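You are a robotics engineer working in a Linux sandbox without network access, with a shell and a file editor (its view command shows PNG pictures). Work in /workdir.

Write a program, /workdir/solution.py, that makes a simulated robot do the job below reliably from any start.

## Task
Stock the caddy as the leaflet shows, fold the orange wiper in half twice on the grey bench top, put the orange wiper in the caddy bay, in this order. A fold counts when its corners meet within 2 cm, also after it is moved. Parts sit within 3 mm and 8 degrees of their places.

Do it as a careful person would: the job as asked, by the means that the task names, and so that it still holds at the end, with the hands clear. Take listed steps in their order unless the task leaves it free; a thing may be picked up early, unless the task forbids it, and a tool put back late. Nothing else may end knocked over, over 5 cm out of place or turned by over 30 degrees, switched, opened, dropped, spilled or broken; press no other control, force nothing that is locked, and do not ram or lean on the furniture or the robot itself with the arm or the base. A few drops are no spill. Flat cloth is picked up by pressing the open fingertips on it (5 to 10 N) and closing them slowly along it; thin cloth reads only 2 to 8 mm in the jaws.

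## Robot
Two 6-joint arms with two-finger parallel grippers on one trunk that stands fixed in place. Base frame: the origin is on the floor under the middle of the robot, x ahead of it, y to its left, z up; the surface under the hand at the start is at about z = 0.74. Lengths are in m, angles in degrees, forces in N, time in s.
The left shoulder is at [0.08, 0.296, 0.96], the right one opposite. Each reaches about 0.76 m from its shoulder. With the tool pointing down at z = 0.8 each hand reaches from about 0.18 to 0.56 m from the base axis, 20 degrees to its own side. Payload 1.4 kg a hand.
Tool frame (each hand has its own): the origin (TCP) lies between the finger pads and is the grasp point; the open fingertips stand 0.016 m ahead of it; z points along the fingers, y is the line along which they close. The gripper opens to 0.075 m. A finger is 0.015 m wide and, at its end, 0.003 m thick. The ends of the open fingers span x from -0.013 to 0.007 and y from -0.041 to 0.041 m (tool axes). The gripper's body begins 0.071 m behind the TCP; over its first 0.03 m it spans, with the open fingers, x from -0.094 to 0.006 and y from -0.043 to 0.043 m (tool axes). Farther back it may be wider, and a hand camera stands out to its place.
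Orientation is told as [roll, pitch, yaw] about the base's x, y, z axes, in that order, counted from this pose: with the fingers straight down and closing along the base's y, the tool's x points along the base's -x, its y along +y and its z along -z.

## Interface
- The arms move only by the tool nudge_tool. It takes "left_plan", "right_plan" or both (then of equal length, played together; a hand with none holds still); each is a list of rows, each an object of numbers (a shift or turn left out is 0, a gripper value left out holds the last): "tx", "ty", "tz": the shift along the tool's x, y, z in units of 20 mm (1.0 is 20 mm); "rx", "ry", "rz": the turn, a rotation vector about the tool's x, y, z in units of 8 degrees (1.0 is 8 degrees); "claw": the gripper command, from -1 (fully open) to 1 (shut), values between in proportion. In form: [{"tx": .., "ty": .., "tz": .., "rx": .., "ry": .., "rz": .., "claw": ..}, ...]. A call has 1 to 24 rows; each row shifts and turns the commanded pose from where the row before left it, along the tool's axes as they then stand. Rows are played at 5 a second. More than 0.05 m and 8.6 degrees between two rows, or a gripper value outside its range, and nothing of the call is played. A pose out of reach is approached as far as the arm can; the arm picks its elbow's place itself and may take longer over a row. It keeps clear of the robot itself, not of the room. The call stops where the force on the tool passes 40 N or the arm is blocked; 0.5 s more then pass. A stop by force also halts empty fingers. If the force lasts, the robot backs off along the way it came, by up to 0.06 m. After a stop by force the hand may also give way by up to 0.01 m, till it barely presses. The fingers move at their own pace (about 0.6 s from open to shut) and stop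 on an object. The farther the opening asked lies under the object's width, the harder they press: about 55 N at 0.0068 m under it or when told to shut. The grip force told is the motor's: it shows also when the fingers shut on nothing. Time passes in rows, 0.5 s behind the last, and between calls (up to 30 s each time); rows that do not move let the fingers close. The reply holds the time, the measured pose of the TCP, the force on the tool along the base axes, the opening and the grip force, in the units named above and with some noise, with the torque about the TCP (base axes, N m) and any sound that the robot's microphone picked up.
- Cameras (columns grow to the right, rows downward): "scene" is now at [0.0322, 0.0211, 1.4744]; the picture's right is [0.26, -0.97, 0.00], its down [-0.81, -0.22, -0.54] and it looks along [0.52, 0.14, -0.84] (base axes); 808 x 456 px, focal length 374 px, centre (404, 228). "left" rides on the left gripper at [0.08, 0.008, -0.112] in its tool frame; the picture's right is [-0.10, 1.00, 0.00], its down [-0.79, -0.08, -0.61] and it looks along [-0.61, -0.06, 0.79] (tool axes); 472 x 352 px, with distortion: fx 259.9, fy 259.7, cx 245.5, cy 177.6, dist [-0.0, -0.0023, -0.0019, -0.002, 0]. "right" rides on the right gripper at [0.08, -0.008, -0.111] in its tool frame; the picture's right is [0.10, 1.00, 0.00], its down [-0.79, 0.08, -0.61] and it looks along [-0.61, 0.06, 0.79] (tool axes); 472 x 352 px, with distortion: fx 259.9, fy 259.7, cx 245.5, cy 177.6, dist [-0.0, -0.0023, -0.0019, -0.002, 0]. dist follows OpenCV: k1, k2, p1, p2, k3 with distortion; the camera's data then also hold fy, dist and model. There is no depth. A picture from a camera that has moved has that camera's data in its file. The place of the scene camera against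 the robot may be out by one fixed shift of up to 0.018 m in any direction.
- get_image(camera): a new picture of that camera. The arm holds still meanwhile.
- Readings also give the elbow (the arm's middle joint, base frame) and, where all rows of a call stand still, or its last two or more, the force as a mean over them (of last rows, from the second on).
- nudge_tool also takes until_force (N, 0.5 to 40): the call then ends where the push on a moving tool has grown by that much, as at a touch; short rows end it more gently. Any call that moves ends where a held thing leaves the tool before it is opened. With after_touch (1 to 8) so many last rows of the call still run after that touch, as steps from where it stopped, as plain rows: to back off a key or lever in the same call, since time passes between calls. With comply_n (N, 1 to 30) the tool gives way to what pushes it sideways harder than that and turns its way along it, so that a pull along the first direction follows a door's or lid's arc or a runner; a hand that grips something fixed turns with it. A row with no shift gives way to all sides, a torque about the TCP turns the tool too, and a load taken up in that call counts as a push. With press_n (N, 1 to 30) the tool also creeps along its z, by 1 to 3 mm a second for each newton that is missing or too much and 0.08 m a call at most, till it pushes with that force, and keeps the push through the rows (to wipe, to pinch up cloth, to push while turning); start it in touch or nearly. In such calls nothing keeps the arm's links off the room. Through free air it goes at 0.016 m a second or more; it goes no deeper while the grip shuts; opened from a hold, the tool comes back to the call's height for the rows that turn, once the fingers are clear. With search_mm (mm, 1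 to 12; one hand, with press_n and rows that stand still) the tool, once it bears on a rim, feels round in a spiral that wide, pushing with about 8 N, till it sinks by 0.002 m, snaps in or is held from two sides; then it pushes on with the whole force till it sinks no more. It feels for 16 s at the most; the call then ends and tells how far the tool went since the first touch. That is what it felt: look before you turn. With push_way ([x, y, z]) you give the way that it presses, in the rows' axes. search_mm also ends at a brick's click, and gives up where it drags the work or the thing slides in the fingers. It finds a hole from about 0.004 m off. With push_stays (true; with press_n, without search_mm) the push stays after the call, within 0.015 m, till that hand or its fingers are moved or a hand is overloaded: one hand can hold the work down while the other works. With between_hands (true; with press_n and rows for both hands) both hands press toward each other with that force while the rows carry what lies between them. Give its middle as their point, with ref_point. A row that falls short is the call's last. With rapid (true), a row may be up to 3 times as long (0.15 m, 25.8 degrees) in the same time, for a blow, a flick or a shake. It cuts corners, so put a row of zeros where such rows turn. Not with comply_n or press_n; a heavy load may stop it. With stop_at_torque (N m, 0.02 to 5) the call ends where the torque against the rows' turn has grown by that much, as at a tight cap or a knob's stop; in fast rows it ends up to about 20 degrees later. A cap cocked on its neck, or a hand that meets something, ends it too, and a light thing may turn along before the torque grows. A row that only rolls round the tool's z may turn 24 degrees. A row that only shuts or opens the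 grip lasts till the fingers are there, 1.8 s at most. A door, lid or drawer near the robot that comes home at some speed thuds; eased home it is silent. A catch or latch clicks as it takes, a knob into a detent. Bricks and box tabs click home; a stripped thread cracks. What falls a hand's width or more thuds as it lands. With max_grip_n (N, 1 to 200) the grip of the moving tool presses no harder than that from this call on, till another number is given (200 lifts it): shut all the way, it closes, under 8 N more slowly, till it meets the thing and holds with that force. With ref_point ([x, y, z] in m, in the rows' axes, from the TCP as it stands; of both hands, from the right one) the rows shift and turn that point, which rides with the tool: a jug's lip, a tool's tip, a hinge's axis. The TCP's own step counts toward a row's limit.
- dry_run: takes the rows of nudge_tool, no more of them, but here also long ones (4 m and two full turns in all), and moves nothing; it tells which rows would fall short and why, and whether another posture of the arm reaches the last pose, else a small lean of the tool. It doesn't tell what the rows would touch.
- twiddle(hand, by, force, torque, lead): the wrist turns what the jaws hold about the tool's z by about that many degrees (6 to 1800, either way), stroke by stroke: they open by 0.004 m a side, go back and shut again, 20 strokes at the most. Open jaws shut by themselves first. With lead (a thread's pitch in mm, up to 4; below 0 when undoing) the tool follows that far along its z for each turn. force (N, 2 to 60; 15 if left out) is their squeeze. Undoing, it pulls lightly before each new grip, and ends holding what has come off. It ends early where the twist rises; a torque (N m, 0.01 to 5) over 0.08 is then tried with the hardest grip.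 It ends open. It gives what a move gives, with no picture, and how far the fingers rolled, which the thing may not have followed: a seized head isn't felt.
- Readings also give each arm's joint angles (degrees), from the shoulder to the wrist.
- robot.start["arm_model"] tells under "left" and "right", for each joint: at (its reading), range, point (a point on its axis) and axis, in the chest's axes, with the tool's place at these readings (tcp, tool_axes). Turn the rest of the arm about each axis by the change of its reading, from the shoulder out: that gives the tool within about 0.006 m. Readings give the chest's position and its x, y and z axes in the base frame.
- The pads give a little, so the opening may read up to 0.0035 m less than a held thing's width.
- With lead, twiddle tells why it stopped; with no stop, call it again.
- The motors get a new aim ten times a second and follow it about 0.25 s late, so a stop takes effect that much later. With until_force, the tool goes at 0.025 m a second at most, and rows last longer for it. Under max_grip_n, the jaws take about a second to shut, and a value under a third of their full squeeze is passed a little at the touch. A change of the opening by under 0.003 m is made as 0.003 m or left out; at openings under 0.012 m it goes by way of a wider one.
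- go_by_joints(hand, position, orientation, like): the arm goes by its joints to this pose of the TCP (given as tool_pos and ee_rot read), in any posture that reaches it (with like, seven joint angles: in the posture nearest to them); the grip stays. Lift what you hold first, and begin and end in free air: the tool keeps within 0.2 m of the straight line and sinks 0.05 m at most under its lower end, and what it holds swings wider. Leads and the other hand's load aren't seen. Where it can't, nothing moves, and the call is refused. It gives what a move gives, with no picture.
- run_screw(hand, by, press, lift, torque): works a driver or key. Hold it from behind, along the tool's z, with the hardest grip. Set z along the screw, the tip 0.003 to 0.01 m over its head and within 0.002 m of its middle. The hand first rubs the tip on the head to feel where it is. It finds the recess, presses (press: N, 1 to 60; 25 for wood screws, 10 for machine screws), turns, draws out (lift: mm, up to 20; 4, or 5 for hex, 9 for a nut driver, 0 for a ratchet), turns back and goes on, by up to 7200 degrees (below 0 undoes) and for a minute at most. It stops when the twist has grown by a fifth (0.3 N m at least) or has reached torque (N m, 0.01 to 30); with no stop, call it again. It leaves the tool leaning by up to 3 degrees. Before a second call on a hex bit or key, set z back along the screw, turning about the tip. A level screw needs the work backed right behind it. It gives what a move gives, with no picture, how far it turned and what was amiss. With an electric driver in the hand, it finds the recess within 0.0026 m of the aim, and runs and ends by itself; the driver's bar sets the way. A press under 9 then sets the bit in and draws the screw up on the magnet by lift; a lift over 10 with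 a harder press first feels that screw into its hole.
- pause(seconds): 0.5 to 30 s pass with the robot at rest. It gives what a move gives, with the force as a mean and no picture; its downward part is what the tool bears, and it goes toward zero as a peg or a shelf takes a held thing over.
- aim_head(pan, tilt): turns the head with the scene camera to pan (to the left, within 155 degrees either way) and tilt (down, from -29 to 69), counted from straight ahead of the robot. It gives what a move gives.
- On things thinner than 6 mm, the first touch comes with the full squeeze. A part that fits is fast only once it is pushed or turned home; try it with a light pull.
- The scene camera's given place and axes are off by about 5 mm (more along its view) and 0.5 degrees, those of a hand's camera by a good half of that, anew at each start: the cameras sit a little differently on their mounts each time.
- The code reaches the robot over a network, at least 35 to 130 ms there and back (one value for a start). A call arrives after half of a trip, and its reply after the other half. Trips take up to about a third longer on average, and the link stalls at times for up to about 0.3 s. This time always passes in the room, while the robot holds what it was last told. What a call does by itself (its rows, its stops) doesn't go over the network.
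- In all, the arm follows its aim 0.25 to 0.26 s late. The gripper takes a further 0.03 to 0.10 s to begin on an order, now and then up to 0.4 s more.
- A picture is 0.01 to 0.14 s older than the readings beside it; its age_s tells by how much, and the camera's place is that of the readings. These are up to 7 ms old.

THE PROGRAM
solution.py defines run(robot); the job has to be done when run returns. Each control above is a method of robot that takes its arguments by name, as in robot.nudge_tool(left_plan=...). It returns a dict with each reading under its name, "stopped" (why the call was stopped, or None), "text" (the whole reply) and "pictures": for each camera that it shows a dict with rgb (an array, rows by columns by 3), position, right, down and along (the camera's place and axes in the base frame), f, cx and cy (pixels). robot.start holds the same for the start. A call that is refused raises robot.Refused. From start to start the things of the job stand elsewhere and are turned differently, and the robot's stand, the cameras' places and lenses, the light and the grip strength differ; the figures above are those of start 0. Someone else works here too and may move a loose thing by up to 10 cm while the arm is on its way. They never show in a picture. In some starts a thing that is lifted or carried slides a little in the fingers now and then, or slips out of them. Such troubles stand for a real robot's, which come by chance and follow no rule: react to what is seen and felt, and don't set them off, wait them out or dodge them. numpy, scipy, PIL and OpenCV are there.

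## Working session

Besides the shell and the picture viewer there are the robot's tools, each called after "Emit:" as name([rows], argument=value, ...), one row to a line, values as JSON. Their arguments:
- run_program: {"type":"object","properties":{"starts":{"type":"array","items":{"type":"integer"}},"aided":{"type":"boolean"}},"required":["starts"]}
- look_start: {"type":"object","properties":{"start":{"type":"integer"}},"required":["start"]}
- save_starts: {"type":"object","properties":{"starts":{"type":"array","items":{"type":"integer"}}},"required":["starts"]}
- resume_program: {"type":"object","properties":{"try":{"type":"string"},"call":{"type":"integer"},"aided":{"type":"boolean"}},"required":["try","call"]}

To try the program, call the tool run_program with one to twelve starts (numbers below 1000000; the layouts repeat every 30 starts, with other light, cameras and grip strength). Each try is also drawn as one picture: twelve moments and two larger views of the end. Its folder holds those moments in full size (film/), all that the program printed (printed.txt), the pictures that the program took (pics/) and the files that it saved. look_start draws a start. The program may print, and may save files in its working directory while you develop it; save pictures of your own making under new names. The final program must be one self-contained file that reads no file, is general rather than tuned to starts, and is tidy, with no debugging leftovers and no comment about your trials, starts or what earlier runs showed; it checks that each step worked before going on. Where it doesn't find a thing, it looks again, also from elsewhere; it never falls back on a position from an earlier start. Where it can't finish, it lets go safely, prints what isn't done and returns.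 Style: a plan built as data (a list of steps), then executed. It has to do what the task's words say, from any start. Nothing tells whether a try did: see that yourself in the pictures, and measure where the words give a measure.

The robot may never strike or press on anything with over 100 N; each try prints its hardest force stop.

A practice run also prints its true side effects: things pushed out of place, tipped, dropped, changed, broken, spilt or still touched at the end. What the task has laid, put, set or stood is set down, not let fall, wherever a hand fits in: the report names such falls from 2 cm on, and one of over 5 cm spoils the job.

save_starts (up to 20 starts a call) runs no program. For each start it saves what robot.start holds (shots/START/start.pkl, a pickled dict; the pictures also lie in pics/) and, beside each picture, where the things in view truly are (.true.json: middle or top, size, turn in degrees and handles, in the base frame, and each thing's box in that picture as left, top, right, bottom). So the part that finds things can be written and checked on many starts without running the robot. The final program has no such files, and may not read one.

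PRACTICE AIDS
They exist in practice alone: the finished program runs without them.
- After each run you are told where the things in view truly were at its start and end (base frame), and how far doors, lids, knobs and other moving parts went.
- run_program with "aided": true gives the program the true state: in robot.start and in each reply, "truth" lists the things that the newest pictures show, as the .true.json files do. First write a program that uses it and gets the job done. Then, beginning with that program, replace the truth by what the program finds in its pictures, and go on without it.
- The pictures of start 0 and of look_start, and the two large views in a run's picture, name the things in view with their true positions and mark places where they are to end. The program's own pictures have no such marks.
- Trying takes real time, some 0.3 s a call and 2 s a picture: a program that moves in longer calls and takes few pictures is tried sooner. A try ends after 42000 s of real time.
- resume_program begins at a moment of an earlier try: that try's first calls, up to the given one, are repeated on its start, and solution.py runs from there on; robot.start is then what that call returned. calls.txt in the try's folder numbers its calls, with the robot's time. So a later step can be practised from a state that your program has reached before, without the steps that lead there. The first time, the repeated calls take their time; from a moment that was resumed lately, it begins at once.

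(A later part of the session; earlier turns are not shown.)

Emit:
run_program(starts=[0,2,3,4,5,6,8,9,10,11,22,26], aided=true)

```text
start 0: the program ran to its end; ended at 1175 s after 607 calls; force stops 0; side effects: none; picture: runs/211_start0/film.png
truly, at the start (base frame, m): spirit bottle middle [0.304, 0.44, 0.778], turned 89.0 degrees; grease pot middle [0.709, 0.355, 0.764], turned -65.0 degrees; polish bottle middle [0.298, 0.344, 0.774], turned 88.0 degrees; swab tube middle [0.407, 0.429, 0.78], turned 78.0 degrees; brass brush middle [0.587, 0.288, 0.781], turned -69.0 degrees; go gauge middle [0.465, 0.403, 0.773], turned -94.0 degrees; loupe middle [0.537, 0.34, 0.761], turned -34.0 degrees; no-go gauge middle [0.393, 0.343, 0.773], turned -64.0 degrees; bristle brush middle [0.352, 0.333, 0.781], turned -68.0 degrees; orange wiper middle [0.424, -0.151, 0.764], its own corners [[0.425, -0.152, 0.741], [0.429, -0.251, 0.747], [0.478, -0.137, 0.753], [0.371, -0.069, 0.741]], 18% lying open; grey bench top top [0.598, -0.06, 0.74], turned -90.0 degrees; caddy bay top [0.398, 0.155, 0.744], turned -90.0 degrees; care caddy middle [0.448, 0.155, 0.752], turned -90.0 degrees
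truly, at the end (base frame, m): oil bottle middle [0.612, 0.344, 0.784], turned -157.0 degrees; spirit bottle middle [0.304, 0.44, 0.778], turned 89.0 degrees; grease pot middle [0.709, 0.355, 0.764], turned -65.0 degrees; polish bottle middle [0.298, 0.344, 0.774], turned 88.0 degrees; swab tube middle [0.407, 0.429, 0.78], turned 78.0 degrees; brass brush middle [0.587, 0.288, 0.781], turned -69.0 degrees; go gauge middle [0.465, 0.403, 0.773], turned -94.0 degrees; loupe middle [0.537, 0.34, 0.761], turned -34.0 degrees; no-go gauge middle [0.393, 0.343, 0.773], turned -64.0 degrees; bristle brush middle [0.352, 0.333, 0.781], turned -68.0 degrees; orange wiper middle [0.47, -0.146, 0.744], its own corners [[0.54, -0.012, 0.743], [0.501, -0.272, 0.742], [0.344, -0.278, 0.755], [0.386, -0.04, 0.743]], 73% lying open; grey bench top top [0.598, -0.06, 0.74], turned -90.0 degrees; caddy bay top [0.398, 0.155, 0.744], turned -90.0 degrees

start 2: the program ran to its end; ended at 1159 s after 636 calls; force stops 0; side effects: none; picture: runs/211_start2/film.png
truly, at the start (base frame, m): oil bottle middle [0.673, 0.097, 0.784], turned -25.0 degrees; spirit bottle middle [0.434, 0.396, 0.778], turned 99.0 degrees; grease pot middle [0.646, 0.214, 0.764], turned 51.0 degrees; polish bottle middle [0.497, 0.35, 0.774], turned -48.0 degrees; swab tube middle [0.575, 0.346, 0.78], turned -146.0 degrees; brass brush middle [0.493, 0.302, 0.781], turned -73.0 degrees; go gauge middle [0.363, 0.246, 0.773], turned -62.0 degrees; loupe middle [0.504, 0.241, 0.761], turned 89.0 degrees; no-go gauge middle [0.283, 0.22, 0.773], turned -106.0 degrees; bristle brush middle [0.436, 0.254, 0.781], turned -82.0 degrees; orange wiper middle [0.546, -0.233, 0.764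], its own corners [[0.55, -0.258, 0.741], [0.528, -0.312, 0.744], [0.571, -0.208, 0.751], [0.534, -0.111, 0.741]], 25% lying open; grey bench top top [0.598, -0.16, 0.74], turned -90.0 degrees; caddy bay top [0.398, 0.055, 0.744], turned -90.0 degrees; care caddy middle [0.448, 0.055, 0.752], turned -90.0 degrees
truly, at the end (base frame, m): oil bottle middle [0.673, 0.097, 0.784], turned -25.0 degrees; spirit bottle middle [0.434, 0.396, 0.778], turned 99.0 degrees; grease pot middle [0.646, 0.214, 0.764], turned 51.0 degrees; polish bottle middle [0.497, 0.35, 0.774], turned -48.0 degrees; swab tube middle [0.575, 0.346, 0.78], turned -146.0 degrees; brass brush middle [0.493, 0.302, 0.781], turned -73.0 degrees; go gauge middle [0.363, 0.246, 0.773], turned -62.0 degrees; loupe middle [0.504, 0.241, 0.761], turned 89.0 degrees; no-go gauge middle [0.283, 0.22, 0.773], turned -106.0 degrees; bristle brush middle [0.436, 0.254, 0.781], turned -82.0 degrees; orange wiper middle [0.378, -0.229, 0.745], its own corners [[0.288, -0.072, 0.747], [0.526, -0.113, 0.746], [0.482, -0.399, 0.741], [0.307, -0.332, 0.741]], 75% lying open; grey bench top top [0.598, -0.16, 0.74], turned -90.0 degrees; caddy bay top [0.398, 0.055, 0.744], turned -90.0 degrees

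start 3: the program ran to its end; ended at 1185 s after 630 calls; force stops 0; side effects: none; picture: runs/211_start3/film.png
truly, at the start (base frame, m): oil bottle middle [0.387, 0.395, 0.784], turned -43.0 degrees; spirit bottle middle [0.698, 0.391, 0.778], turned 142.0 degrees; grease pot middle [0.318, 0.297, 0.764], turned -92.0 degrees; polish bottle middle [0.565, 0.319, 0.774], turned 123.0 degrees; swab tube middle [0.467, 0.314, 0.78], turned 97.0 degrees; brass brush middle [0.62, 0.351, 0.781], turned -60.0 degrees; go gauge middle [0.36, 0.285, 0.773], turned -116.0 degrees; loupe middle [0.678, 0.327, 0.761], turned 93.0 degrees; no-go gauge middle [0.41, 0.291, 0.773], turned -69.0 degrees; bristle brush middle [0.571, 0.239, 0.781], turned -63.0 degrees; orange wiper middle [0.599, -0.229, 0.763], its own corners [[0.594, -0.241, 0.742], [0.592, -0.314, 0.741], [0.639, -0.219, 0.741], [0.57, -0.114, 0.741]], 22% lying open; grey bench top top [0.648, -0.11, 0.74], turned -90.0 degrees; caddy bay top [0.448, 0.105, 0.744], turned -90.0 degrees; care caddy middle [0.498, 0.105, 0.752], turned -90.0 degrees
truly, at the end (base frame, m): oil bottle middle [0.387, 0.395, 0.784], turned -43.0 degrees; spirit bottle middle [0.698, 0.391, 0.778], turned 142.0 degrees; grease pot middle [0.318, 0.297, 0.764], turned -92.0 degrees; polish bottle middle [0.565, 0.319, 0.774], turned 123.0 degrees; swab tube middle [0.467, 0.314, 0.78], turned 97.0 degrees; brass brush middle [0.62, 0.351, 0.781], turned -60.0 degrees; go gauge middle [0.36, 0.285, 0.773], turned -116.0 degrees; loupe middle [0.678, 0.327, 0.761], turned 93.0 degrees; no-go gauge middle [0.41, 0.291, 0.773], turned -69.0 degrees; bristle brush middle [0.571, 0.239, 0.781],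 turned -63.0 degrees; orange wiper middle [0.395, -0.179, 0.742], its own corners [[0.556, -0.069, 0.754], [0.337, -0.015, 0.747], [0.297, -0.284, 0.701], [0.494, -0.348, 0.748]], 81% lying open; grey bench top top [0.648, -0.11, 0.74], turned -90.0 degrees; caddy bay top [0.447, 0.107, 0.744], turned -91.0 degrees
Trouble: a move was cut short (out of reach)

start 4: the program ran to its end; ended at 1209 s after 651 calls; force stops 0; side effects: none; picture: runs/211_start4/film.png
truly, at the start (base frame, m): oil bottle middle [0.644, 0.328, 0.784], turned 156.0 degrees; spirit bottle middle [0.38, 0.391, 0.778], turned 57.0 degrees; grease pot middle [0.551, 0.257, 0.764], turned 90.0 degrees; polish bottle middle [0.31, 0.408, 0.774], turned 50.0 degrees; swab tube middle [0.603, 0.235, 0.78], turned -153.0 degrees; brass brush middle [0.478, 0.303, 0.781], turned -66.0 degrees; go gauge middle [0.411, 0.321, 0.773], turned -60.0 degrees; loupe middle [0.293, 0.254, 0.761], turned 95.0 degrees; no-go gauge middle [0.303, 0.348, 0.773], turned -78.0 degrees; bristle brush middle [0.462, 0.245, 0.781], turned -114.0 degrees; orange wiper middle [0.481, -0.258, 0.769], its own corners [[0.482, -0.264, 0.741], [0.432, -0.335, 0.745], [0.512, -0.3, 0.741], [0.541, -0.16, 0.742]], 18% lying open; grey bench top top [0.598, -0.11, 0.74], turned -90.0 degrees; caddy bay top [0.398, 0.105, 0.744], turned -90.0 degrees; care caddy middle [0.448, 0.105, 0.752], turned -90.0 degrees
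truly, at the end (base frame, m): oil bottle middle [0.644, 0.328, 0.784], turned 156.0 degrees; spirit bottle middle [0.38, 0.391, 0.778], turned 57.0 degrees; grease pot middle [0.551, 0.257, 0.764], turned 90.0 degrees; polish bottle middle [0.31, 0.408, 0.774], turned 50.0 degrees; swab tube middle [0.603, 0.235, 0.78], turned -153.0 degrees; brass brush middle [0.478, 0.303, 0.781], turned -66.0 degrees; go gauge middle [0.411, 0.321, 0.773], turned -60.0 degrees; loupe middle [0.293, 0.254, 0.761], turned 95.0 degrees; no-go gauge middle [0.303, 0.348, 0.773], turned -78.0 degrees; bristle brush middle [0.462, 0.245, 0.781], turned -114.0 degrees; orange wiper middle [0.444, -0.194, 0.745], its own corners [[0.58, -0.047, 0.743], [0.293, -0.059, 0.741], [0.386, -0.298, 0.741], [0.597, -0.322, 0.741]], 88% lying open; grey bench top top [0.598, -0.11, 0.74], turned -90.0 degrees; caddy bay top [0.396, 0.113, 0.744], turned -92.0 degrees
Trouble: a move was cut short (out of reach)

start 5: the program ran to its end; ended at 1315 s after 734 calls; force stops 0; side effects: none; picture: runs/211_start5/film.png
truly, at the start (base frame, m): oil bottle middle [0.484, 0.358, 0.784], turned 125.0 degrees; spirit bottle middle [0.522, 0.534, 0.778], turned -100.0 degrees; grease pot middle [0.558, 0.401, 0.764], turned -142.0 degrees; polish bottle middle [0.389, 0.493, 0.774], turned 100.0 degrees; swab tube middle [0.729, 0.411, 0.78], turned -170.0 degrees; brass brush middle [0.505, 0.45, 0.781], turned -93.0 degrees; go gauge middle [0.408, 0.442, 0.773], turned -98.0 degrees; loupe middle [0.614, 0.388, 0.761], turned 88.0 degrees; no-go gauge middle [0.298, 0.451, 0.773], turned -85.0 degrees; bristle brush middle [0.367, 0.337, 0.781], turned -95.0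 degrees; orange wiper middle [0.541, -0.046, 0.763], its own corners [[0.544, -0.053, 0.743], [0.485, -0.125, 0.741], [0.559, -0.022, 0.741], [0.564, 0.069, 0.741]], 24% lying open; caddy bay top [0.398, 0.205, 0.744], turned -90.0 degrees; care caddy middle [0.448, 0.205, 0.752], turned -90.0 degrees
truly, at the end (base frame, m): oil bottle middle [0.484, 0.358, 0.784], turned 125.0 degrees; spirit bottle middle [0.522, 0.534, 0.778], turned -100.0 degrees; grease pot middle [0.558, 0.401, 0.764], turned -142.0 degrees; polish bottle middle [0.389, 0.493, 0.774], turned 100.0 degrees; swab tube middle [0.729, 0.411, 0.78], turned -170.0 degrees; brass brush middle [0.505, 0.45, 0.781], turned -93.0 degrees; go gauge middle [0.408, 0.442, 0.773], turned -98.0 degrees; loupe middle [0.614, 0.388, 0.761], turned 88.0 degrees; no-go gauge middle [0.298, 0.451, 0.773], turned -85.0 degrees; bristle brush middle [0.367, 0.337, 0.781], turned -95.0 degrees; orange wiper middle [0.383, -0.244, 0.745], its own corners [[0.353, -0.333, 0.745], [0.317, -0.291, 0.747], [0.303, -0.304, 0.741], [0.331, -0.327, 0.741]], 28% lying open; grey bench top top [0.598, -0.01, 0.74], turned -90.0 degrees; caddy bay top [0.398, 0.205, 0.744], turned -90.0 degrees
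Trouble: a move was cut short (out of reach)

start 6: the program ran to its end; ended at 1201 s after 648 calls; force stops 0; side effects: none; picture: runs/211_start6/film.png
truly, at the start (base frame, m): oil bottle middle [0.556, 0.306, 0.784], turned 54.0 degrees; spirit bottle middle [0.795, 0.426, 0.778], turned -130.0 degrees; grease pot middle [0.399, 0.462, 0.764], turned -112.0 degrees; polish bottle middle [0.328, 0.315, 0.774], turned -159.0 degrees; swab tube middle [0.443, 0.383, 0.78], turned 158.0 degrees; brass brush middle [0.502, 0.376, 0.781], turned -59.0 degrees; go gauge middle [0.495, 0.333, 0.773], turned -95.0 degrees; loupe middle [0.649, 0.418, 0.761], turned 76.0 degrees; no-go gauge middle [0.351, 0.364, 0.773], turned -58.0 degrees; bristle brush middle [0.405, 0.322, 0.781], turned -78.0 degrees; orange wiper middle [0.6, -0.101, 0.763], its own corners [[0.59, -0.102, 0.742], [0.541, -0.19, 0.746], [0.63, -0.075, 0.759], [0.63, 0.018, 0.744]], 25% lying open; caddy bay top [0.448, 0.155, 0.744], turned -90.0 degrees; care caddy middle [0.498, 0.155, 0.752], turned -90.0 degrees
truly, at the end (base frame, m): oil bottle middle [0.556, 0.306, 0.784], turned 54.0 degrees; spirit bottle middle [0.795, 0.426, 0.778], turned -130.0 degrees; grease pot middle [0.399, 0.462, 0.764], turned -112.0 degrees; polish bottle middle [0.328, 0.315, 0.774], turned -159.0 degrees; swab tube middle [0.443, 0.383, 0.78], turned 158.0 degrees; brass brush middle [0.502, 0.376, 0.781], turned -59.0 degrees; go gauge middle [0.495, 0.333, 0.773], turned -95.0 degrees; loupe middle [0.649, 0.418, 0.761], turned 76.0 degrees; no-go gauge middle [0.351, 0.364, 0.773], turned -58.0 degrees; bristle brush middle [0.405, 0.322, 0.781], turned -78.0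 degrees; orange wiper middle [0.529, -0.199, 0.744], its own corners [[0.399, -0.356, 0.741], [0.647, -0.331, 0.742], [0.632, -0.046, 0.741], [0.384, -0.059, 0.741]], 88% lying open; grey bench top top [0.648, -0.06, 0.74], turned -90.0 degrees; caddy bay top [0.448, 0.155, 0.744], turned -90.0 degrees

start 8: the program ran to its end; ended at 1200 s after 660 calls; force stops 0; side effects: none; picture: runs/211_start8/film.png
truly, at the start (base frame, m): oil bottle middle [0.673, 0.276, 0.784], turned -12.0 degrees; spirit bottle middle [0.494, 0.366, 0.778], turned -85.0 degrees; grease pot middle [0.385, 0.427, 0.764], turned 15.0 degrees; polish bottle middle [0.694, 0.178, 0.774], turned -16.0 degrees; swab tube middle [0.685, 0.399, 0.78], turned -97.0 degrees; brass brush middle [0.405, 0.283, 0.781], turned -95.0 degrees; go gauge middle [0.498, 0.264, 0.773], turned -71.0 degrees; loupe middle [0.555, 0.251, 0.761], turned -32.0 degrees; no-go gauge middle [0.474, 0.31, 0.773], turned -116.0 degrees; bristle brush middle [0.446, 0.256, 0.781], turned -73.0 degrees; orange wiper middle [0.565, -0.143, 0.763], its own corners [[0.572, -0.166, 0.741], [0.528, -0.234, 0.746], [0.578, -0.106, 0.741], [0.562, -0.022, 0.742]], 24% lying open; grey bench top top [0.648, -0.11, 0.74], turned -90.0 degrees; caddy bay top [0.448, 0.105, 0.744], turned -90.0 degrees; care caddy middle [0.498, 0.105, 0.752], turned -90.0 degrees
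truly, at the end (base frame, m): oil bottle middle [0.673, 0.276, 0.784], turned -12.0 degrees; spirit bottle middle [0.494, 0.366, 0.778], turned -85.0 degrees; grease pot middle [0.385, 0.427, 0.764], turned 15.0 degrees; polish bottle middle [0.694, 0.178, 0.774], turned -16.0 degrees; swab tube middle [0.685, 0.399, 0.78], turned -97.0 degrees; brass brush middle [0.405, 0.283, 0.781], turned -95.0 degrees; go gauge middle [0.498, 0.264, 0.773], turned -71.0 degrees; loupe middle [0.555, 0.251, 0.761], turned -32.0 degrees; no-go gauge middle [0.474, 0.31, 0.773], turned -116.0 degrees; bristle brush middle [0.446, 0.256, 0.781], turned -73.0 degrees; orange wiper middle [0.454, 0.102, 0.749], its own corners [[0.39, 0.025, 0.745], [0.408, 0.028, 0.759], [0.417, 0.009, 0.76], [0.388, 0.026, 0.745]], 28% lying open; grey bench top top [0.648, -0.11, 0.74], turned -90.0 degrees; caddy bay top [0.448, 0.105, 0.744], turned -90.0 degrees

start 9: the program ran to its end; ended at 1216 s after 656 calls; force stops 0; side effects: none; picture: runs/211_start9/film.png
truly, at the start (base frame, m): oil bottle middle [0.505, 0.22, 0.784], turned -8.0 degrees; spirit bottle middle [0.382, 0.401, 0.778], turned -30.0 degrees; grease pot middle [0.639, 0.079, 0.764], turned -62.0 degrees; polish bottle middle [0.56, 0.309, 0.774], turned -44.0 degrees; swab tube middle [0.635, 0.394, 0.78], turned 127.0 degrees; brass brush middle [0.564, 0.258, 0.781], turned -62.0 degrees; go gauge middle [0.303, 0.233, 0.773], turned -108.0 degrees; loupe middle [0.336, 0.288, 0.761], turned 58.0 degrees; no-go gauge middle [0.379, 0.255, 0.773], turned -85.0 degrees; bristle brush middle [0.423, 0.197, 0.781], turned -123.0 degrees; orange wiper middle [0.468, -0.257, 0.761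], its own corners [[0.459, -0.256, 0.741], [0.394, -0.328, 0.741], [0.495, -0.233, 0.742], [0.492, -0.137, 0.742]], 22% lying open; grey bench top top [0.598, -0.16, 0.74], turned -90.0 degrees; caddy bay top [0.398, 0.055, 0.744], turned -90.0 degrees; care caddy middle [0.448, 0.055, 0.752], turned -90.0 degrees
truly, at the end (base frame, m): oil bottle middle [0.505, 0.22, 0.784], turned -8.0 degrees; spirit bottle middle [0.382, 0.401, 0.778], turned -30.0 degrees; grease pot middle [0.639, 0.079, 0.764], turned -62.0 degrees; polish bottle middle [0.56, 0.309, 0.774], turned -44.0 degrees; swab tube middle [0.635, 0.394, 0.78], turned 127.0 degrees; brass brush middle [0.564, 0.258, 0.781], turned -62.0 degrees; go gauge middle [0.303, 0.233, 0.773], turned -108.0 degrees; loupe middle [0.336, 0.288, 0.761], turned 58.0 degrees; no-go gauge middle [0.379, 0.255, 0.773], turned -85.0 degrees; bristle brush middle [0.423, 0.197, 0.781], turned -123.0 degrees; orange wiper middle [0.459, -0.264, 0.747], its own corners [[0.377, -0.417, 0.747], [0.321, -0.173, 0.743], [0.581, -0.105, 0.749], [0.585, -0.374, 0.741]], 81% lying open; grey bench top top [0.598, -0.16, 0.74], turned -90.0 degrees; caddy bay top [0.398, 0.055, 0.744], turned -90.0 degrees

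start 10: the program ran to its end; ended at 1172 s after 639 calls; force stops 0; side effects: none; picture: runs/211_start10/film.png
truly, at the start (base frame, m): oil bottle middle [0.657, 0.218, 0.784], turned -141.0 degrees; spirit bottle middle [0.432, 0.379, 0.778], turned 60.0 degrees; grease pot middle [0.621, 0.282, 0.764], turned 175.0 degrees; polish bottle middle [0.462, 0.266, 0.774], turned -141.0 degrees; brass brush middle [0.516, 0.292, 0.781], turned -58.0 degrees; go gauge middle [0.35, 0.187, 0.773], turned -100.0 degrees; loupe middle [0.541, 0.198, 0.761], turned 136.0 degrees; no-go gauge middle [0.447, 0.313, 0.773], turned -69.0 degrees; bristle brush middle [0.448, 0.192, 0.781], turned -62.0 degrees; orange wiper middle [0.545, -0.233, 0.762], its own corners [[0.55, -0.249, 0.741], [0.5, -0.331, 0.749], [0.569, -0.22, 0.741], [0.552, -0.126, 0.741]], 21% lying open; grey bench top top [0.648, -0.16, 0.74], turned -90.0 degrees; caddy bay top [0.448, 0.055, 0.744], turned -90.0 degrees; care caddy middle [0.498, 0.055, 0.752], turned -90.0 degrees
truly, at the end (base frame, m): oil bottle middle [0.657, 0.218, 0.784], turned -141.0 degrees; spirit bottle middle [0.432, 0.379, 0.778], turned 60.0 degrees; grease pot middle [0.621, 0.282, 0.764], turned 175.0 degrees; polish bottle middle [0.462, 0.266, 0.774], turned -141.0 degrees; swab tube middle [0.716, 0.376, 0.78], turned 49.0 degrees; brass brush middle [0.516, 0.292, 0.781], turned -58.0 degrees; go gauge middle [0.35, 0.187, 0.773], turned -100.0 degrees; loupe middle [0.541, 0.198, 0.761], turned 136.0 degrees; no-go gauge middle [0.447, 0.313, 0.773], turned -69.0 degrees; bristle brush middle [0.448, 0.192, 0.781], turned -62.0 degrees; orange wiper middle [0.558, -0.254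, 0.749], its own corners [[0.65, -0.346, 0.751], [0.595, -0.106, 0.766], [0.669, -0.338, 0.744], [0.382, -0.318, 0.751]], 40% lying open; grey bench top top [0.648, -0.16, 0.74], turned -90.0 degrees; caddy bay top [0.448, 0.055, 0.744], turned -90.0 degrees
Trouble: the wiper slipped out of the fingers
Trouble: the hands cannot take the wiper where it lies
Trouble: the fingers did not catch the wiper

start 11: the program ran to its end; ended at 1279 s after 675 calls; force stops 0; side effects: none; picture: runs/211_start11/film.png
truly, at the start (base frame, m): oil bottle middle [0.585, 0.254, 0.784], turned -75.0 degrees; spirit bottle middle [0.661, 0.334, 0.778], turned -71.0 degrees; grease pot middle [0.514, 0.28, 0.764], turned 101.0 degrees; polish bottle middle [0.418, 0.35, 0.774], turned 6.0 degrees; swab tube middle [0.641, 0.167, 0.78], turned 133.0 degrees; brass brush middle [0.485, 0.347, 0.781], turned -115.0 degrees; go gauge middle [0.342, 0.262, 0.773], turned -98.0 degrees; loupe middle [0.643, 0.281, 0.761], turned -172.0 degrees; no-go gauge middle [0.29, 0.241, 0.773], turned -77.0 degrees; bristle brush middle [0.402, 0.255, 0.781], turned -125.0 degrees; orange wiper middle [0.543, -0.238, 0.763], its own corners [[0.542, -0.229, 0.741], [0.467, -0.296, 0.741], [0.576, -0.217, 0.768], [0.583, -0.122, 0.748]], 21% lying open; grey bench top top [0.598, -0.11, 0.74], turned -90.0 degrees; caddy bay top [0.398, 0.105, 0.744], turned -90.0 degrees; care caddy middle [0.448, 0.105, 0.752], turned -90.0 degrees
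truly, at the end (base frame, m): oil bottle middle [0.585, 0.254, 0.784], turned -75.0 degrees; spirit bottle middle [0.661, 0.334, 0.778], turned -71.0 degrees; grease pot middle [0.514, 0.28, 0.764], turned 101.0 degrees; polish bottle middle [0.418, 0.35, 0.774], turned 6.0 degrees; swab tube middle [0.641, 0.167, 0.78], turned 133.0 degrees; brass brush middle [0.485, 0.347, 0.781], turned -115.0 degrees; go gauge middle [0.342, 0.262, 0.773], turned -98.0 degrees; loupe middle [0.643, 0.281, 0.761], turned -172.0 degrees; no-go gauge middle [0.29, 0.241, 0.773], turned -77.0 degrees; bristle brush middle [0.402, 0.255, 0.781], turned -125.0 degrees; orange wiper middle [0.477, -0.216, 0.749], its own corners [[0.58, -0.047, 0.741], [0.563, -0.288, 0.744], [0.345, -0.368, 0.743], [0.419, -0.099, 0.746]], 61% lying open; grey bench top top [0.598, -0.11, 0.74], turned -90.0 degrees; caddy bay top [0.398, 0.105, 0.744], turned -90.0 degrees
Trouble: the fingers did not catch both plies
Trouble: the fingers did not catch both plies

start 22: the program ran to its end; ended at 1199 s after 648 calls; force stops 0; side effects: none; picture: runs/211_start22/film.png
truly, at the start (base frame, m): oil bottle middle [0.51, 0.236, 0.784], turned -8.0 degrees; spirit bottle middle [0.483, 0.383, 0.778], turned -88.0 degrees; grease pot middle [0.6, 0.145, 0.764], turned -93.0 degrees; polish bottle middle [0.619, 0.246, 0.774], turned 14.0 degrees; swab tube middle [0.284, 0.372, 0.78], turned 147.0 degrees; brass brush middle [0.437, 0.232, 0.781], turned -111.0 degrees; go gauge middle [0.317, 0.189, 0.773], turned -103.0 degrees; loupe middle [0.303, 0.226, 0.761], turned 92.0 degrees; no-go gauge middle [0.312, 0.273, 0.773], turned -71.0 degrees; bristle brush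 middle [0.441, 0.19, 0.781], turned -72.0 degrees; orange wiper middle [0.458, -0.279, 0.765], its own corners [[0.468, -0.284, 0.741], [0.403, -0.355, 0.741], [0.501, -0.26, 0.76], [0.473, -0.17, 0.741]], 19% lying open; grey bench top top [0.548, -0.16, 0.74], turned -90.0 degrees; caddy bay top [0.348, 0.055, 0.744], turned -90.0 degrees; care caddy middle [0.398, 0.055, 0.752], turned -90.0 degrees
truly, at the end (base frame, m): oil bottle middle [0.51, 0.236, 0.784], turned -8.0 degrees; spirit bottle middle [0.483, 0.383, 0.778], turned -88.0 degrees; grease pot middle [0.6, 0.145, 0.764], turned -93.0 degrees; polish bottle middle [0.619, 0.246, 0.774], turned 14.0 degrees; swab tube middle [0.284, 0.372, 0.78], turned 147.0 degrees; brass brush middle [0.437, 0.232, 0.781], turned -111.0 degrees; no-go gauge middle [0.312, 0.273, 0.773], turned -71.0 degrees; orange wiper middle [0.374, -0.245, 0.743], its own corners [[0.317, -0.102, 0.744], [0.326, -0.389, 0.743], [0.291, -0.387, 0.741], [0.3, -0.094, 0.75]], 54% lying open; grey bench top top [0.548, -0.16, 0.74], turned -90.0 degrees; caddy bay top [0.348, 0.055, 0.744], turned -90.0 degrees; care caddy middle [0.398, 0.055, 0.752], turned -90.0 degrees
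Trouble: the hands cannot take the wiper where it lies

start 26: the program ran to its end; ended at 1183 s after 652 calls; force stops 0; side effects: none; picture: runs/211_start26/film.png
truly, at the start (base frame, m): oil bottle middle [0.48, 0.257, 0.784], turned 119.0 degrees; spirit bottle middle [0.368, 0.434, 0.778], turned 107.0 degrees; grease pot middle [0.608, 0.391, 0.764], turned 1.0 degrees; polish bottle middle [0.231, 0.301, 0.774], turned 7.0 degrees; swab tube middle [0.418, 0.316, 0.78], turned -35.0 degrees; brass brush middle [0.465, 0.327, 0.781], turned -86.0 degrees; go gauge middle [0.245, 0.236, 0.773], turned -112.0 degrees; loupe middle [0.287, 0.336, 0.761], turned -118.0 degrees; no-go gauge middle [0.387, 0.257, 0.773], turned -82.0 degrees; bristle brush middle [0.332, 0.294, 0.781], turned -99.0 degrees; orange wiper middle [0.504, -0.201, 0.762], its own corners [[0.5, -0.184, 0.741], [0.433, -0.261, 0.741], [0.527, -0.2, 0.741], [0.549, -0.098, 0.742]], 23% lying open; grey bench top top [0.548, -0.11, 0.74], turned -90.0 degrees; caddy bay top [0.348, 0.105, 0.744], turned -90.0 degrees; care caddy middle [0.398, 0.105, 0.752], turned -90.0 degrees
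truly, at the end (base frame, m): oil bottle middle [0.48, 0.257, 0.784], turned 119.0 degrees; spirit bottle middle [0.368, 0.434, 0.778], turned 107.0 degrees; grease pot middle [0.608, 0.391, 0.764], turned 1.0 degrees; polish bottle middle [0.231, 0.301, 0.774], turned 7.0 degrees; swab tube middle [0.418, 0.316, 0.78], turned -35.0 degrees; brass brush middle [0.465, 0.327, 0.781], turned -86.0 degrees; go gauge middle [0.245, 0.236, 0.773], turned -112.0 degrees; loupe middle [0.287, 0.336, 0.761], turned -118.0 degrees; no-go gauge middle [0.387, 0.257, 0.773], turned -82.0 degrees; bristle brush middle [0.332, 0.294, 0.781], turned -99.0 degrees; orange wiper middle [0.525, -0.192, 0.749], its own corners [[0.396, -0.072, 0.741], [0.56, -0.058, 0.746], [0.558, -0.33, 0.758], [0.446, -0.331, 0.741]], 56% lying open; grey bench top top [0.548, -0.11, 0.74], turned -90.0 degrees; caddy bay top [0.348, 0.105, 0.744], turned -90.0 degrees
```

```bash
cd /workdir/dev; python3 go.py 211 | cut -c1-330; cat st2.py
```

```text
211:0 u88 d94! F1+ I1+ F2- u89! F1+ I1- r51 u64 u79 t71 t72
211:10 u92! F1+ I1+ F2+ I2+ Sw+ By+ f37 u77 dX uX u36 uX
211:11 u81 t75 d88! F1+ I1- r57 u79 d81 u84 d88! F1+ I1+ F2- F2- F2+ I2- u58
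211:2 u82 d90! F1+ I1+ F2+ I2- u92! F1+ I1+ F2+ I2+ Sw+ By+ f38 u86 d86 d74
211:22 u85 d90! F1+ I1- r69 d91! F1+ I1+ F2+ I2- u84 d93! F1+ I1- r48 uX u85 d93! F1+ I1-
211:26 u73 t62 t57 u60 t51 u75 t63 t61 d80 d67 t44 u81 d85 d74 t55
211:3 u34 u73 t76 d83 u88 t74 d95 d95 t78 d78 u39 u81 t74 dX
211:4 u65 dX u86 d87! F1+ I1- r54 u67 t58 u40 u85 d87 u86
211:5 u91! F1+ I1+ F2+ I2- u46 u85 dX u85 d91! F1+ I1- r54 u87! F1+ I1+ F2+ I2-
211:6 u85 d90! F1+ I1+ F2+ I2+ Sw+ By+ f46 u92! F1+ I1+ F2+ I2+ Sw+ By+ f36 u79 d85 u87
211:8 u40 u87 t78 d96! F1+ I1+ F2+ I2+ Sw+ By+ f40 u95! F1+ I1+ F2+ I2+ Sw-
211:9 u89! F1+ I1+ F2+ I2- u65 t62 t70 t79 d96 d83 u86 t81 d76 d82 t68 t82 u79
unfold 51 t 168 ok 8 ok&.87 8 .87 10 trouble 3
drawback 33 t 41 ok 12 ok&.87 12 .87 15 trouble 4
fold1 20 t 38 ok 20 ok&.87 0 .87 0 trouble 0
iron1 20 t 40 ok 13 ok&.87 0 .87 0 trouble 0
fold2 15 t 36 ok 12 ok&.87 0 .87 0 trouble 0
reopen 6 t 40 ok 0 ok&.87 0 .87 0 trouble 0
turnover 22 t 34 ok 0 ok&.87 0 .87 0 trouble 0
iron2 12 t 79 ok 6 ok&.87 0 .87 0 trouble 0
stow 6 t 28 ok 5 ok&.87 0 .87 0 trouble 0
bay 5 t 34 ok 5 ok&.87 0 .87 0 trouble 0
fetch 5 t 37 ok 0 ok&.87 0 .87 0 trouble 0
import sys,re,glob
for R in sorted(glob.glob(f'../runs/{sys.argv[1]}_*')):
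    buf=[]
    for l in open(R+'/log.txt'):
        m=re.match(r'\[\d+s c(\d+) t([\d.]+)\] (.*)',l)
        if not m: continue
        x=m[3]
        if x.startswith('ST '): buf.append(x[3:].replace(' all ',' ='))
        if x.startswith('closed ['): buf.append('o'+x[8:-1])
        if x.startswith('BEHIND'): buf.append('v'+x[7:])
        if x.startswith('RESULT'):
            if x.split()[1]==sys.argv[2]:
                st=[b for b in buf if b.startswith('stage')]
                print(R[17:],' | '.join(b for b in buf if not b.startswith('stage') or b is st[0]))
            buf=[]
```

```bash
cd /workdir/dev; cat > cy.py <<'EOF'
import sys,re,glob
for R in sorted(glob.glob(f'../runs/{sys.argv[1]}_*')):
    buf=[];area=0;mis=''
    for l in open(R+'/log.txt'):
        m=re.match(r'\[\d+s c(\d+) t([\d.]+)\] (.*)',l)
        if not m: continue
        x=m[3]
        k=re.match(r'# (\w+) ([\d.]+) view (\d+)',x)
        if k: view=k[3]; area=float(k[2])
        if x.startswith('wiper flat'): print(f'== {R[17:]} c{m[1]} v{view} a{area/.0009:.0f}')
        k=re.match(r'ST (fold1|iron1|fold2|iron2|stow|bay) (.*)',x)
        if k: st=k[2].replace(' all ',' =')
        if x.startswith('ST creased'): buf.append('cr'+x[11:])
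        if x.startswith('PLIES'): buf.append('P'+x[6:])
        if x.startswith('RESULT') and x.split()[1] in ('fold1','iron1','fold2','iron2','stow','bay'):
            print('  ',x.split()[1],'+' if 'True' in x else '-','v'+view,st,*buf); buf=[]
EOF
python3 cy.py 211
```

```text
== 0 c106 v28 a94
   fold1 + v34 L (9,0,3) R (2,7,17)
   iron1 + v39 L (11,5,3) R (-9,9,2) P40 l (-13,-6) r (8,-9)
   fold2 - v48 (-12,14,0) (13,-5,18) (-30,191,-3) =202
== 0 c281 v76 a89
   fold1 + v82 L (-8,-15,3) R (9,-7,15)
   iron1 - v87 L (-14,-17,0) R (11,-12,10) P88 l (13,16) r (-15,13)
== 10 c59 v15 a92
   fold1 + v21 L (0,-8,2) R (-2,0,7)
   iron1 + v26 L (1,-3,2) R (-2,-1,7) P27 l (-2,0) r (-2,2)
   fold2 + v35 (-1,-1,4) (14,-29,12) (9,-1,18) =34
   iron2 + v42 (-1,-2,4) (10,-32,0) (4,-5,10) =34 cr0.362 cr0.029 P43 r (1,-26)
   stow + v47 (-1,-1,7) (20,-15,11) (17,12,12) =27
   bay + v50 (-1,-1,6) (21,-18,7) (25,-1,14) =29 P51 l (-21,5)
== 11 c155 v42 a88
   fold1 + v48 L (-3,-21,2) R (36,-23,0)
   iron1 - v53 L (-6,-19,0) R (36,-19,1) P54 l (4,18) r (-35,18)
== 11 c394 v110 a88
   fold1 + v116 L (-9,-7,6) R (20,22,0) P56 l (3,17) r (-35,18)
   iron1 + v121 L (-13,-9,4) R (17,19,1) P122 l (9,7) r (-5,-8)
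   fold2 - v121 L (-13,-9,4) R (17,19,1)
   fold2 - v128 L (-6,-3,6) R (18,20,0) P129 l (3,1) r (-5,-10)
   fold2 + v144 (17,31,-1) (5,-19,-3) (8,-1,17) =51 P136 l (-2,-3) r (-4,-16)
   iron2 - v155 (16,30,-2) (14,-27,-4) (35,-25,3) =58 cr0.128 cr0.203 P156 r (-23,-1)
== 2 c136 v34 a90
   fold1 + v40 L (9,2,6) R (0,12,-5)
   iron1 + v45 L (8,6,5) R (-1,13,-5) P46 l (-10,-4) r (2,-10)
   fold2 + v54 (-1,14,-5) (10,-25,3) (0,2,4) =41
   iron2 - v65 (1,13,-3) (24,-36,1) (26,-13,-1) =54 cr0.233 cr0.195 P66 r (-28,15)
== 2 c365 v91 a92
   fold1 + v97 L (-6,-9,-2) R (-13,-14,5)
   iron1 + v102 L (-2,-5,0) R (-15,-14,4) P103 l (2,5) r (-2,1)
   fold2 + v111 (-14,-14,3) (-13,-18,7) (-9,-12,10) =23
   iron2 + v114 (-15,-15,3) (-15,-19,6) (-10,-19,10) =25 cr0.007 P115 r (-7,1)
   stow + v119 (-10,-13,5) (-9,-17,10) (-19,-1,8) =22
   bay + v122 (-12,-15,3) (-7,-20,8) (-19,-5,8) =23 P123 l (7,-15)
== 22 c117 v31 a90
   fold1 + v37 L (-5,-9,-5) R (22,-9,4)
   iron1 - v42 L (-12,-12,-5) R (18,-12,2) P43 l (14,12) r (-18,12)
== 22 c202 v58 a91
   fold1 + v64 L (-4,-18,22) R (-3,-2,0) P45 l (14,12) r (-18,11)
   iron1 + v69 L (-15,-14,15) R (-2,-4,1) P70 l (4,8) r (0,0)
   fold2 + v78 (-10,3,-1) (-6,-6,-1) (12,7,12) =26
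   iron2 - v85 (-3,-3,1) (7,-20,0) (38,-22,9) =46 cr0.384 cr0.075 P86 r (-46,17)
== 22 c401 v112 a93
   fold1 + v118 L (-7,-31,15) R (11,-14,8)
   iron1 - v123 L (-13,-30,12) R (11,-18,5) P124 l (-0,19) r (-13,17)
== 22 c606 v170 a93
   fold1 + v176 L (26,-3,-5) R (31,8,1) P126 l (-0,19) r (-13,16)
   iron1 - v181 L (17,-8,-6) R (35,-2,2) P182 l (-13,8) r (-34,2)
== 4 c262 v67 a87
   fold1 + v73 L (-1,-22,4) R (24,-24,-18)
   iron1 - v78 L (-4,-20,3) R (21,-21,-14) P79 l (1,19) r (-21,30)
== 5 c91 v23 a91
   fold1 + v29 L (-14,0,-5) R (-3,1,6)
   iron1 + v34 L (-13,-2,-1) R (-3,-2,5) P35 l (-1,-1) r (2,-2)
   fold2 + v43 (-7,6,4) (8,-23,3) (20,1,8) =33
   iron2 - v54 (-4,2,5) (22,-31,2) (37,-16,5) =45 cr0.53 cr0.374 P55 r (-42,18)
== 5 c488 v125 a91
   fold1 + v131 L (-7,-23,3) R (28,-22,3)
   iron1 - v136 L (-7,-21,1) R (26,-20,1) P137 l (7,20) r (-27,17)
== 5 c605 v159 a87
   fold1 + v165 L (7,-23,11) R (-10,-9,-11) P139 l (7,20) r (-26,16)
   iron1 + v170 L (3,-14,16) R (-16,-14,-6) P171 l (-2,14) r (-1,1)
   fold2 + v179 (-17,-13,-5) (-10,-15,-5) (-6,-19,7) =22
   iron2 - v190 (-14,-13,-6) (14,-36,-6) (36,-42,-2) =58 cr0.234 cr0.246 P191 r (-52,28)
== 6 c118 v31 a90
   fold1 + v37 L (-4,-4,0) R (4,7,2)
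   iron1 + v42 L (-3,-2,1) R (3,7,2) P43 l (3,2) r (-6,-1)
   fold2 + v51 (1,11,1) (9,-22,4) (4,0,11) =34
   iron2 + v58 (-4,7,0) (10,-25,3) (6,-9,7) =35 cr0.326 cr0.006 P59 r (-14,16)
   stow + v63 (-2,6,0) (14,-11,6) (8,11,8) =24
   bay + v66 (-3,5,0) (14,-13,5) (9,3,9) =25 P67 l (-15,4)
== 6 c331 v85 a92
   fold1 + v91 L (-13,15,-4) R (-6,4,4)
   iron1 + v96 L (-11,20,-4) R (-7,6,2) P97 l (-1,-1) r (-6,6)
   fold2 + v105 (-6,8,4) (4,-15,12) (10,18,8) =34
   iron2 + v112 (-5,7,2) (7,-21,4) (17,8,5) =31 cr0.297 cr0.045 P113 r (-16,-20)
   stow + v117 (-5,8,3) (7,-5,13) (14,19,7) =26
   bay + v120 (-4,4,3) (11,-14,5) (19,9,5) =24 P121 l (-28,5)
== 8 c278 v72 a96
   fold1 + v78 L (0,-8,8) R (1,2,14)
   iron1 + v83 L (-2,-1,4) R (0,5,11) P84 l (-2,-2) r (-1,2)
   fold2 + v92 (0,6,9) (5,-2,0) (16,1,16) =23
   iron2 + v95 (-1,4,6) (4,-14,0) (8,-13,11) =20 cr0.087 P96 r (-11,-0)
   stow + v100 (0,3,5) (7,-9,0) (0,8,12) =22
   bay + v103 (1,2,6) (7,-12,0) (1,2,13) =20 P104 l (1,-12)
== 8 c537 v140 a95
   fold1 + v146 L (-4,5,5) R (-4,1,0)
   iron1 + v151 L (0,3,3) R (-5,3,-2) P152 l (-1,-1) r (-1,1)
   fold2 + v160 (-5,2,-1) (7,-21,12) (-1,2,12) =29
   iron2 + v167 (-5,2,0) (18,-31,2) (13,-15,6) =40 cr0.109 cr0.049 P168 r (-21,18)
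   stow - v172 (-2,1,0) (27,-16,15) (18,3,14) =37
== 9 c124 v31 a89
   fold1 + v37 L (-7,-3,0) R (-3,3,0)
   iron1 + v42 L (-7,-1,0) R (-4,3,0) P43 l (-2,-2) r (3,-1)
   fold2 + v51 (-4,5,0) (7,-18,9) (-5,93,16) =112
   iron2 - v62 (3,0,2) (43,-47,3) (113,-62,4) =129 cr0.395 cr0.344 P63 r (-49,-13)
```

```bash
cd /workdir/dev; cat > tv.py <<'EOF'
import sys,re,glob,numpy as np,cv2
from lib import *
import lib; lib.dbg=lambda *a:None
cols,half,px=int(sys.argv[1]),float(sys.argv[2]),int(sys.argv[3]); ims=[]
for a in sys.argv[4:]:
    R,ns=a.split(':'); R=R.replace('_','_start')
    for n in ns.split(','):
        v=load_view(glob.glob(f'../runs/{R}/v{int(n):03d}_*.pkl')[0]); o=Outline(v,z=BENCH_Z+0.005)
        ch=Chart(o.middle[:2]-half,o.middle[:2]+half,2*half/px); im=np.clip(v.sample(v.project(ch.points(BENCH_Z+0.005)))*1.1,0,255).astype(np.uint8)[::-1,::-1,::-1].copy(); im=cv2.resize(im,(px,px))
        cv2.putText(im,R[9:]+':'+n,(2,12),0,0.45,(0,0,0)); ims.append(im)
while len(ims)%cols: ims.append(ims[0]*0)
cv2.imwrite('../view/v.png',np.vstack([np.hstack(ims[i:i+cols]) for i in range(0,len(ims),cols)]))
EOF
python3 tv.py 8 0.11 185 211_10:35,42 211_11:144,155 211_2:54,65,111,114 211_22:78,85 211_5:43,54,179,190 211_6:51,58,105,112 211_8:92,95,160,167 211_9:51,62 211_0:48 211_8:172
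```

```text
(no output)
```

View /workdir/view/v.png

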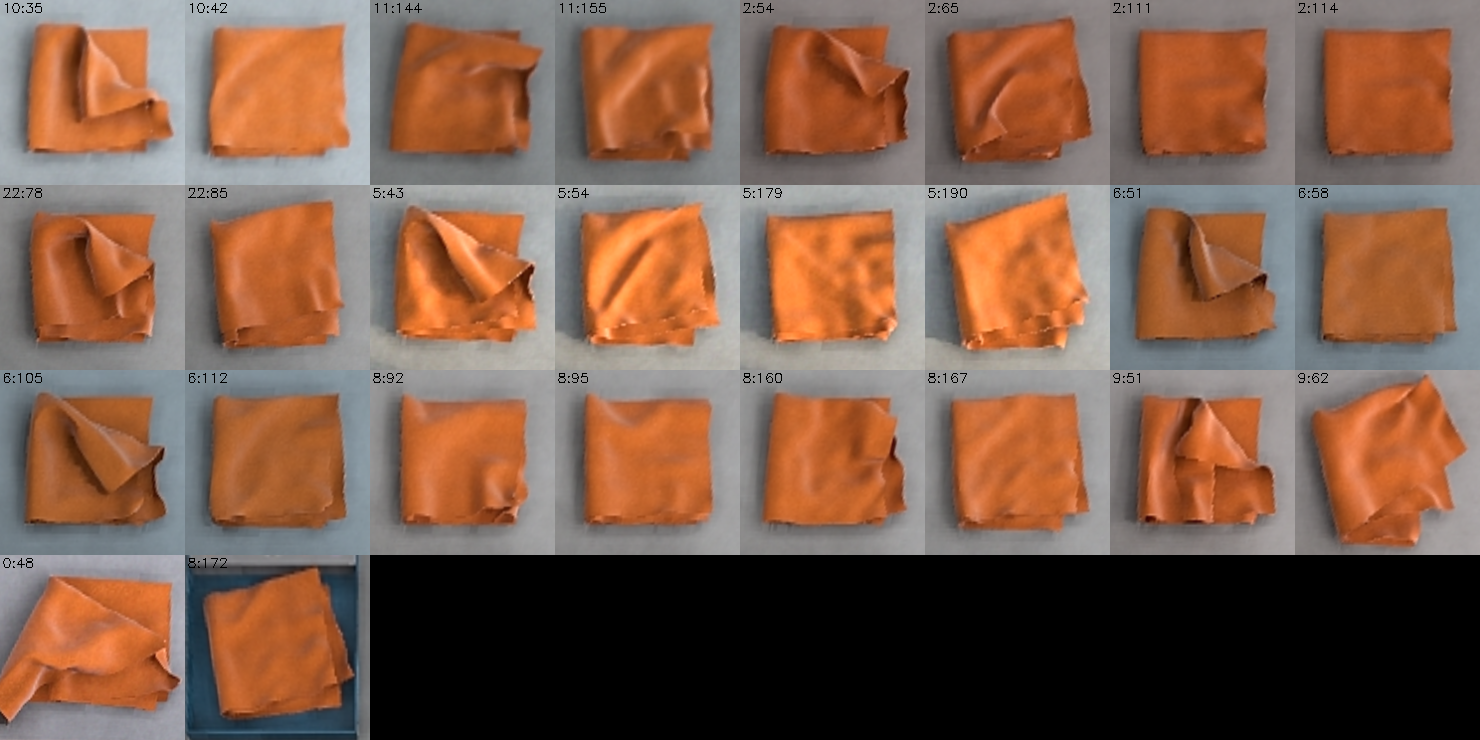

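```bash
cd /workdir/dev; python3 st2.py 211 fold2 | cut -c1-200; for r in 10 2 22 5 6 8 9 0 11; do grep -a -B3 "BEHIND" ../runs/211_start$r/log.txt | grep -a touch | sed "s/.*touch/$r/" | tr -d "array(){}'" | cut -c1-70; done; python3 full.py 5 0.62 211_start10:29 211_start2:48,105 211_start22:72 211_start5:37,173 211_start6:45,99 211_start8:86,154 211_start9:45 211_start0:42 211_start11:124,131,138
```

```text
0 taking L (11,5,3) R (-9,9,2) | o0.0022 | v44 0.0 [ 5.  7. 34. 38.] | down (-10,14,7) (8,14,21) (-32,188,-2) =191 | fold2 (-12,14,0) (13,-5,18) (-30,191,-3) =202
10 taking L (1,-3,2) R (-2,-1,7) | o0.0025 | v31 0.0 [ 1.  8. 43. 31.] | down (-1,-1,7) (19,10,34) (10,11,16) =40 | fold2 (-1,-1,4) (14,-29,12) (9,-1,18) =34
11 taking L (-13,-9,4) R (17,19,1) | o0.0084 | v126 0.99 [ 4.  4. 38.  2.] | down L (1,-3,6) R (17,20,0)
11 fold2 L (-6,-3,6) R (18,20,0) | look L (-6,-3,6) R (18,20,0) | taking L (-6,-3,6) R (18,20,0) | o0.0102 | v133 0.77 [ 4.  3. 33.  1.] | down L (-1,-2,17) R (18,25,-1)
11 fold2 L (-1,1,8) R (18,25,-1) | look L (-1,1,8) R (18,25,-1) | taking L (-1,1,8) R (18,25,-1) | o0.0028 | v140 0.02 [ 5.  3. 57. 40.] | down (17,31,-1) (17,-19,7) (17,4,33) =51 | fold2 (17,31,-1) (
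2 taking L (8,6,5) R (-1,13,-5) | o0.0034 | v50 0.0 [ 9.  3. 29. 38.] | down (-1,13,-6) (15,6,16) (8,0,16) =28 | fold2 (-1,14,-5) (10,-25,3) (0,2,4) =41
2 taking L (-2,-5,0) R (-15,-14,4) | o0.0025 | v107 0.0 [ 5.  9. 33. 29.] | down (-13,-13,4) (-6,-17,8) (-7,4,8) =21 | fold2 (-14,-14,3) (-13,-18,7) (-9,-12,10) =23
22 taking L (-15,-14,15) R (-2,-4,1) | o0.0027 | v74 0.03 [ 2.  1. 34. 23.] | down (-9,3,-1) (14,10,32) (18,17,25) =41 | fold2 (-10,3,-1) (-6,-6,-1) (12,7,12) =26
5 taking L (-13,-2,-1) R (-3,-2,5) | o0.0024 | v39 0.01 [ 1.  6. 39. 25.] | down (-9,7,7) (3,-4,13) (20,16,27) =37 | fold2 (-7,6,4) (8,-23,3) (20,1,8) =33
5 taking L (3,-14,16) R (-16,-14,-6) | o0.0024 | v175 0.0 [ 7.  1. 38. 34.] | down (-16,-12,-7) (-5,-8,16) (0,-4,23) =35 | fold2 (-17,-13,-5) (-10,-15,-5) (-6,-19,7) =22
6 taking L (-3,-2,1) R (3,7,2) | o0.0025 | v47 0.0 [ 1.  3. 54. 50.] | down (1,10,1) (18,-10,6) (15,-4,34) =38 | fold2 (1,11,1) (9,-22,4) (4,0,11) =34
6 taking L (-11,20,-4) R (-7,6,2) | o0.0022 | v101 0.02 [ 2.  5. 37. 32.] | down (-6,8,3) (3,16,30) (10,18,12) =34 | fold2 (-6,8,4) (4,-15,12) (10,18,8) =34
8 taking L (-2,-1,4) R (0,5,11) | o0.0021 | v88 0.0 [ 1. 13. 35. 33.] | down (0,7,10) (10,5,20) (25,9,20) =33 | fold2 (0,6,9) (5,-2,0) (16,1,16) =23
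8 taking L (0,3,3) R (-5,3,-2) | o0.0082 | v156 0.23 [ 2.  1. 42. 22.] | down (-5,2,-1) (9,-1,32) (13,10,34) =40 | fold2 (-5,2,-1) (7,-21,12) (-1,2,12) =29
9 taking L (-7,-1,0) R (-4,3,0) | o0.0088 | v47 0.05 [ 1.  1. 36. 30.] | down (-4,5,0) (11,7,36) (-6,92,15) =93 | fold2 (-4,5,0) (7,-18,9) (-5,93,16) =112
10 ight: [-1. , -1.2, -1.5], [-0.2, -1.1,  8. ]
2 ight: [-1.2, -1. , -2.5], [ 0.1, -0.8,  4.5]
2 ight: [-1.4, -0.2, -2.5], [0.3, 0.8, 6. ]
22 ight: [-0.5, -1. , -0.9], [-0.4, -0.7,  5.3]
5 ight: [ 0.8, -0.9, -1.7], [ 0.4, -0.6,  7.1]
5 ight: [-3.1, -0.6, -1.8], [-0.1, -1.4,  4.9]
6 ight: [ 0.9, -0.3, -2.7], [-1.5, -1.3,  4.8]
6 ight: [-1.5, -2.7, -2.5], [-0.8, -1.2,  6.6]
8 ight: [ 0.3,  0. , -2.3], [-0.1,  0.5,  7.3]
8 ight: [ 0.8, -1.6, -2.6], [0.4, 0. , 7.5]
9 ight: [-0.8, -1.5, -1.1], [-0.8, -0.7,  6.6]
0 ight: [ 0. , -0.5, -2.4], [ 0.2, -0.1,  6.4]
11 ight: [-1.3, -0.9, -1. ], [-0.6, -0.9,  5.4]
11 ight: [-2.2, -0.5, -1. ], [ 0.2, -0.8,  4.9]
11 ight: [ 0.6, -0.9, -1.1], [-0.3, -1.9,  5.7]
```

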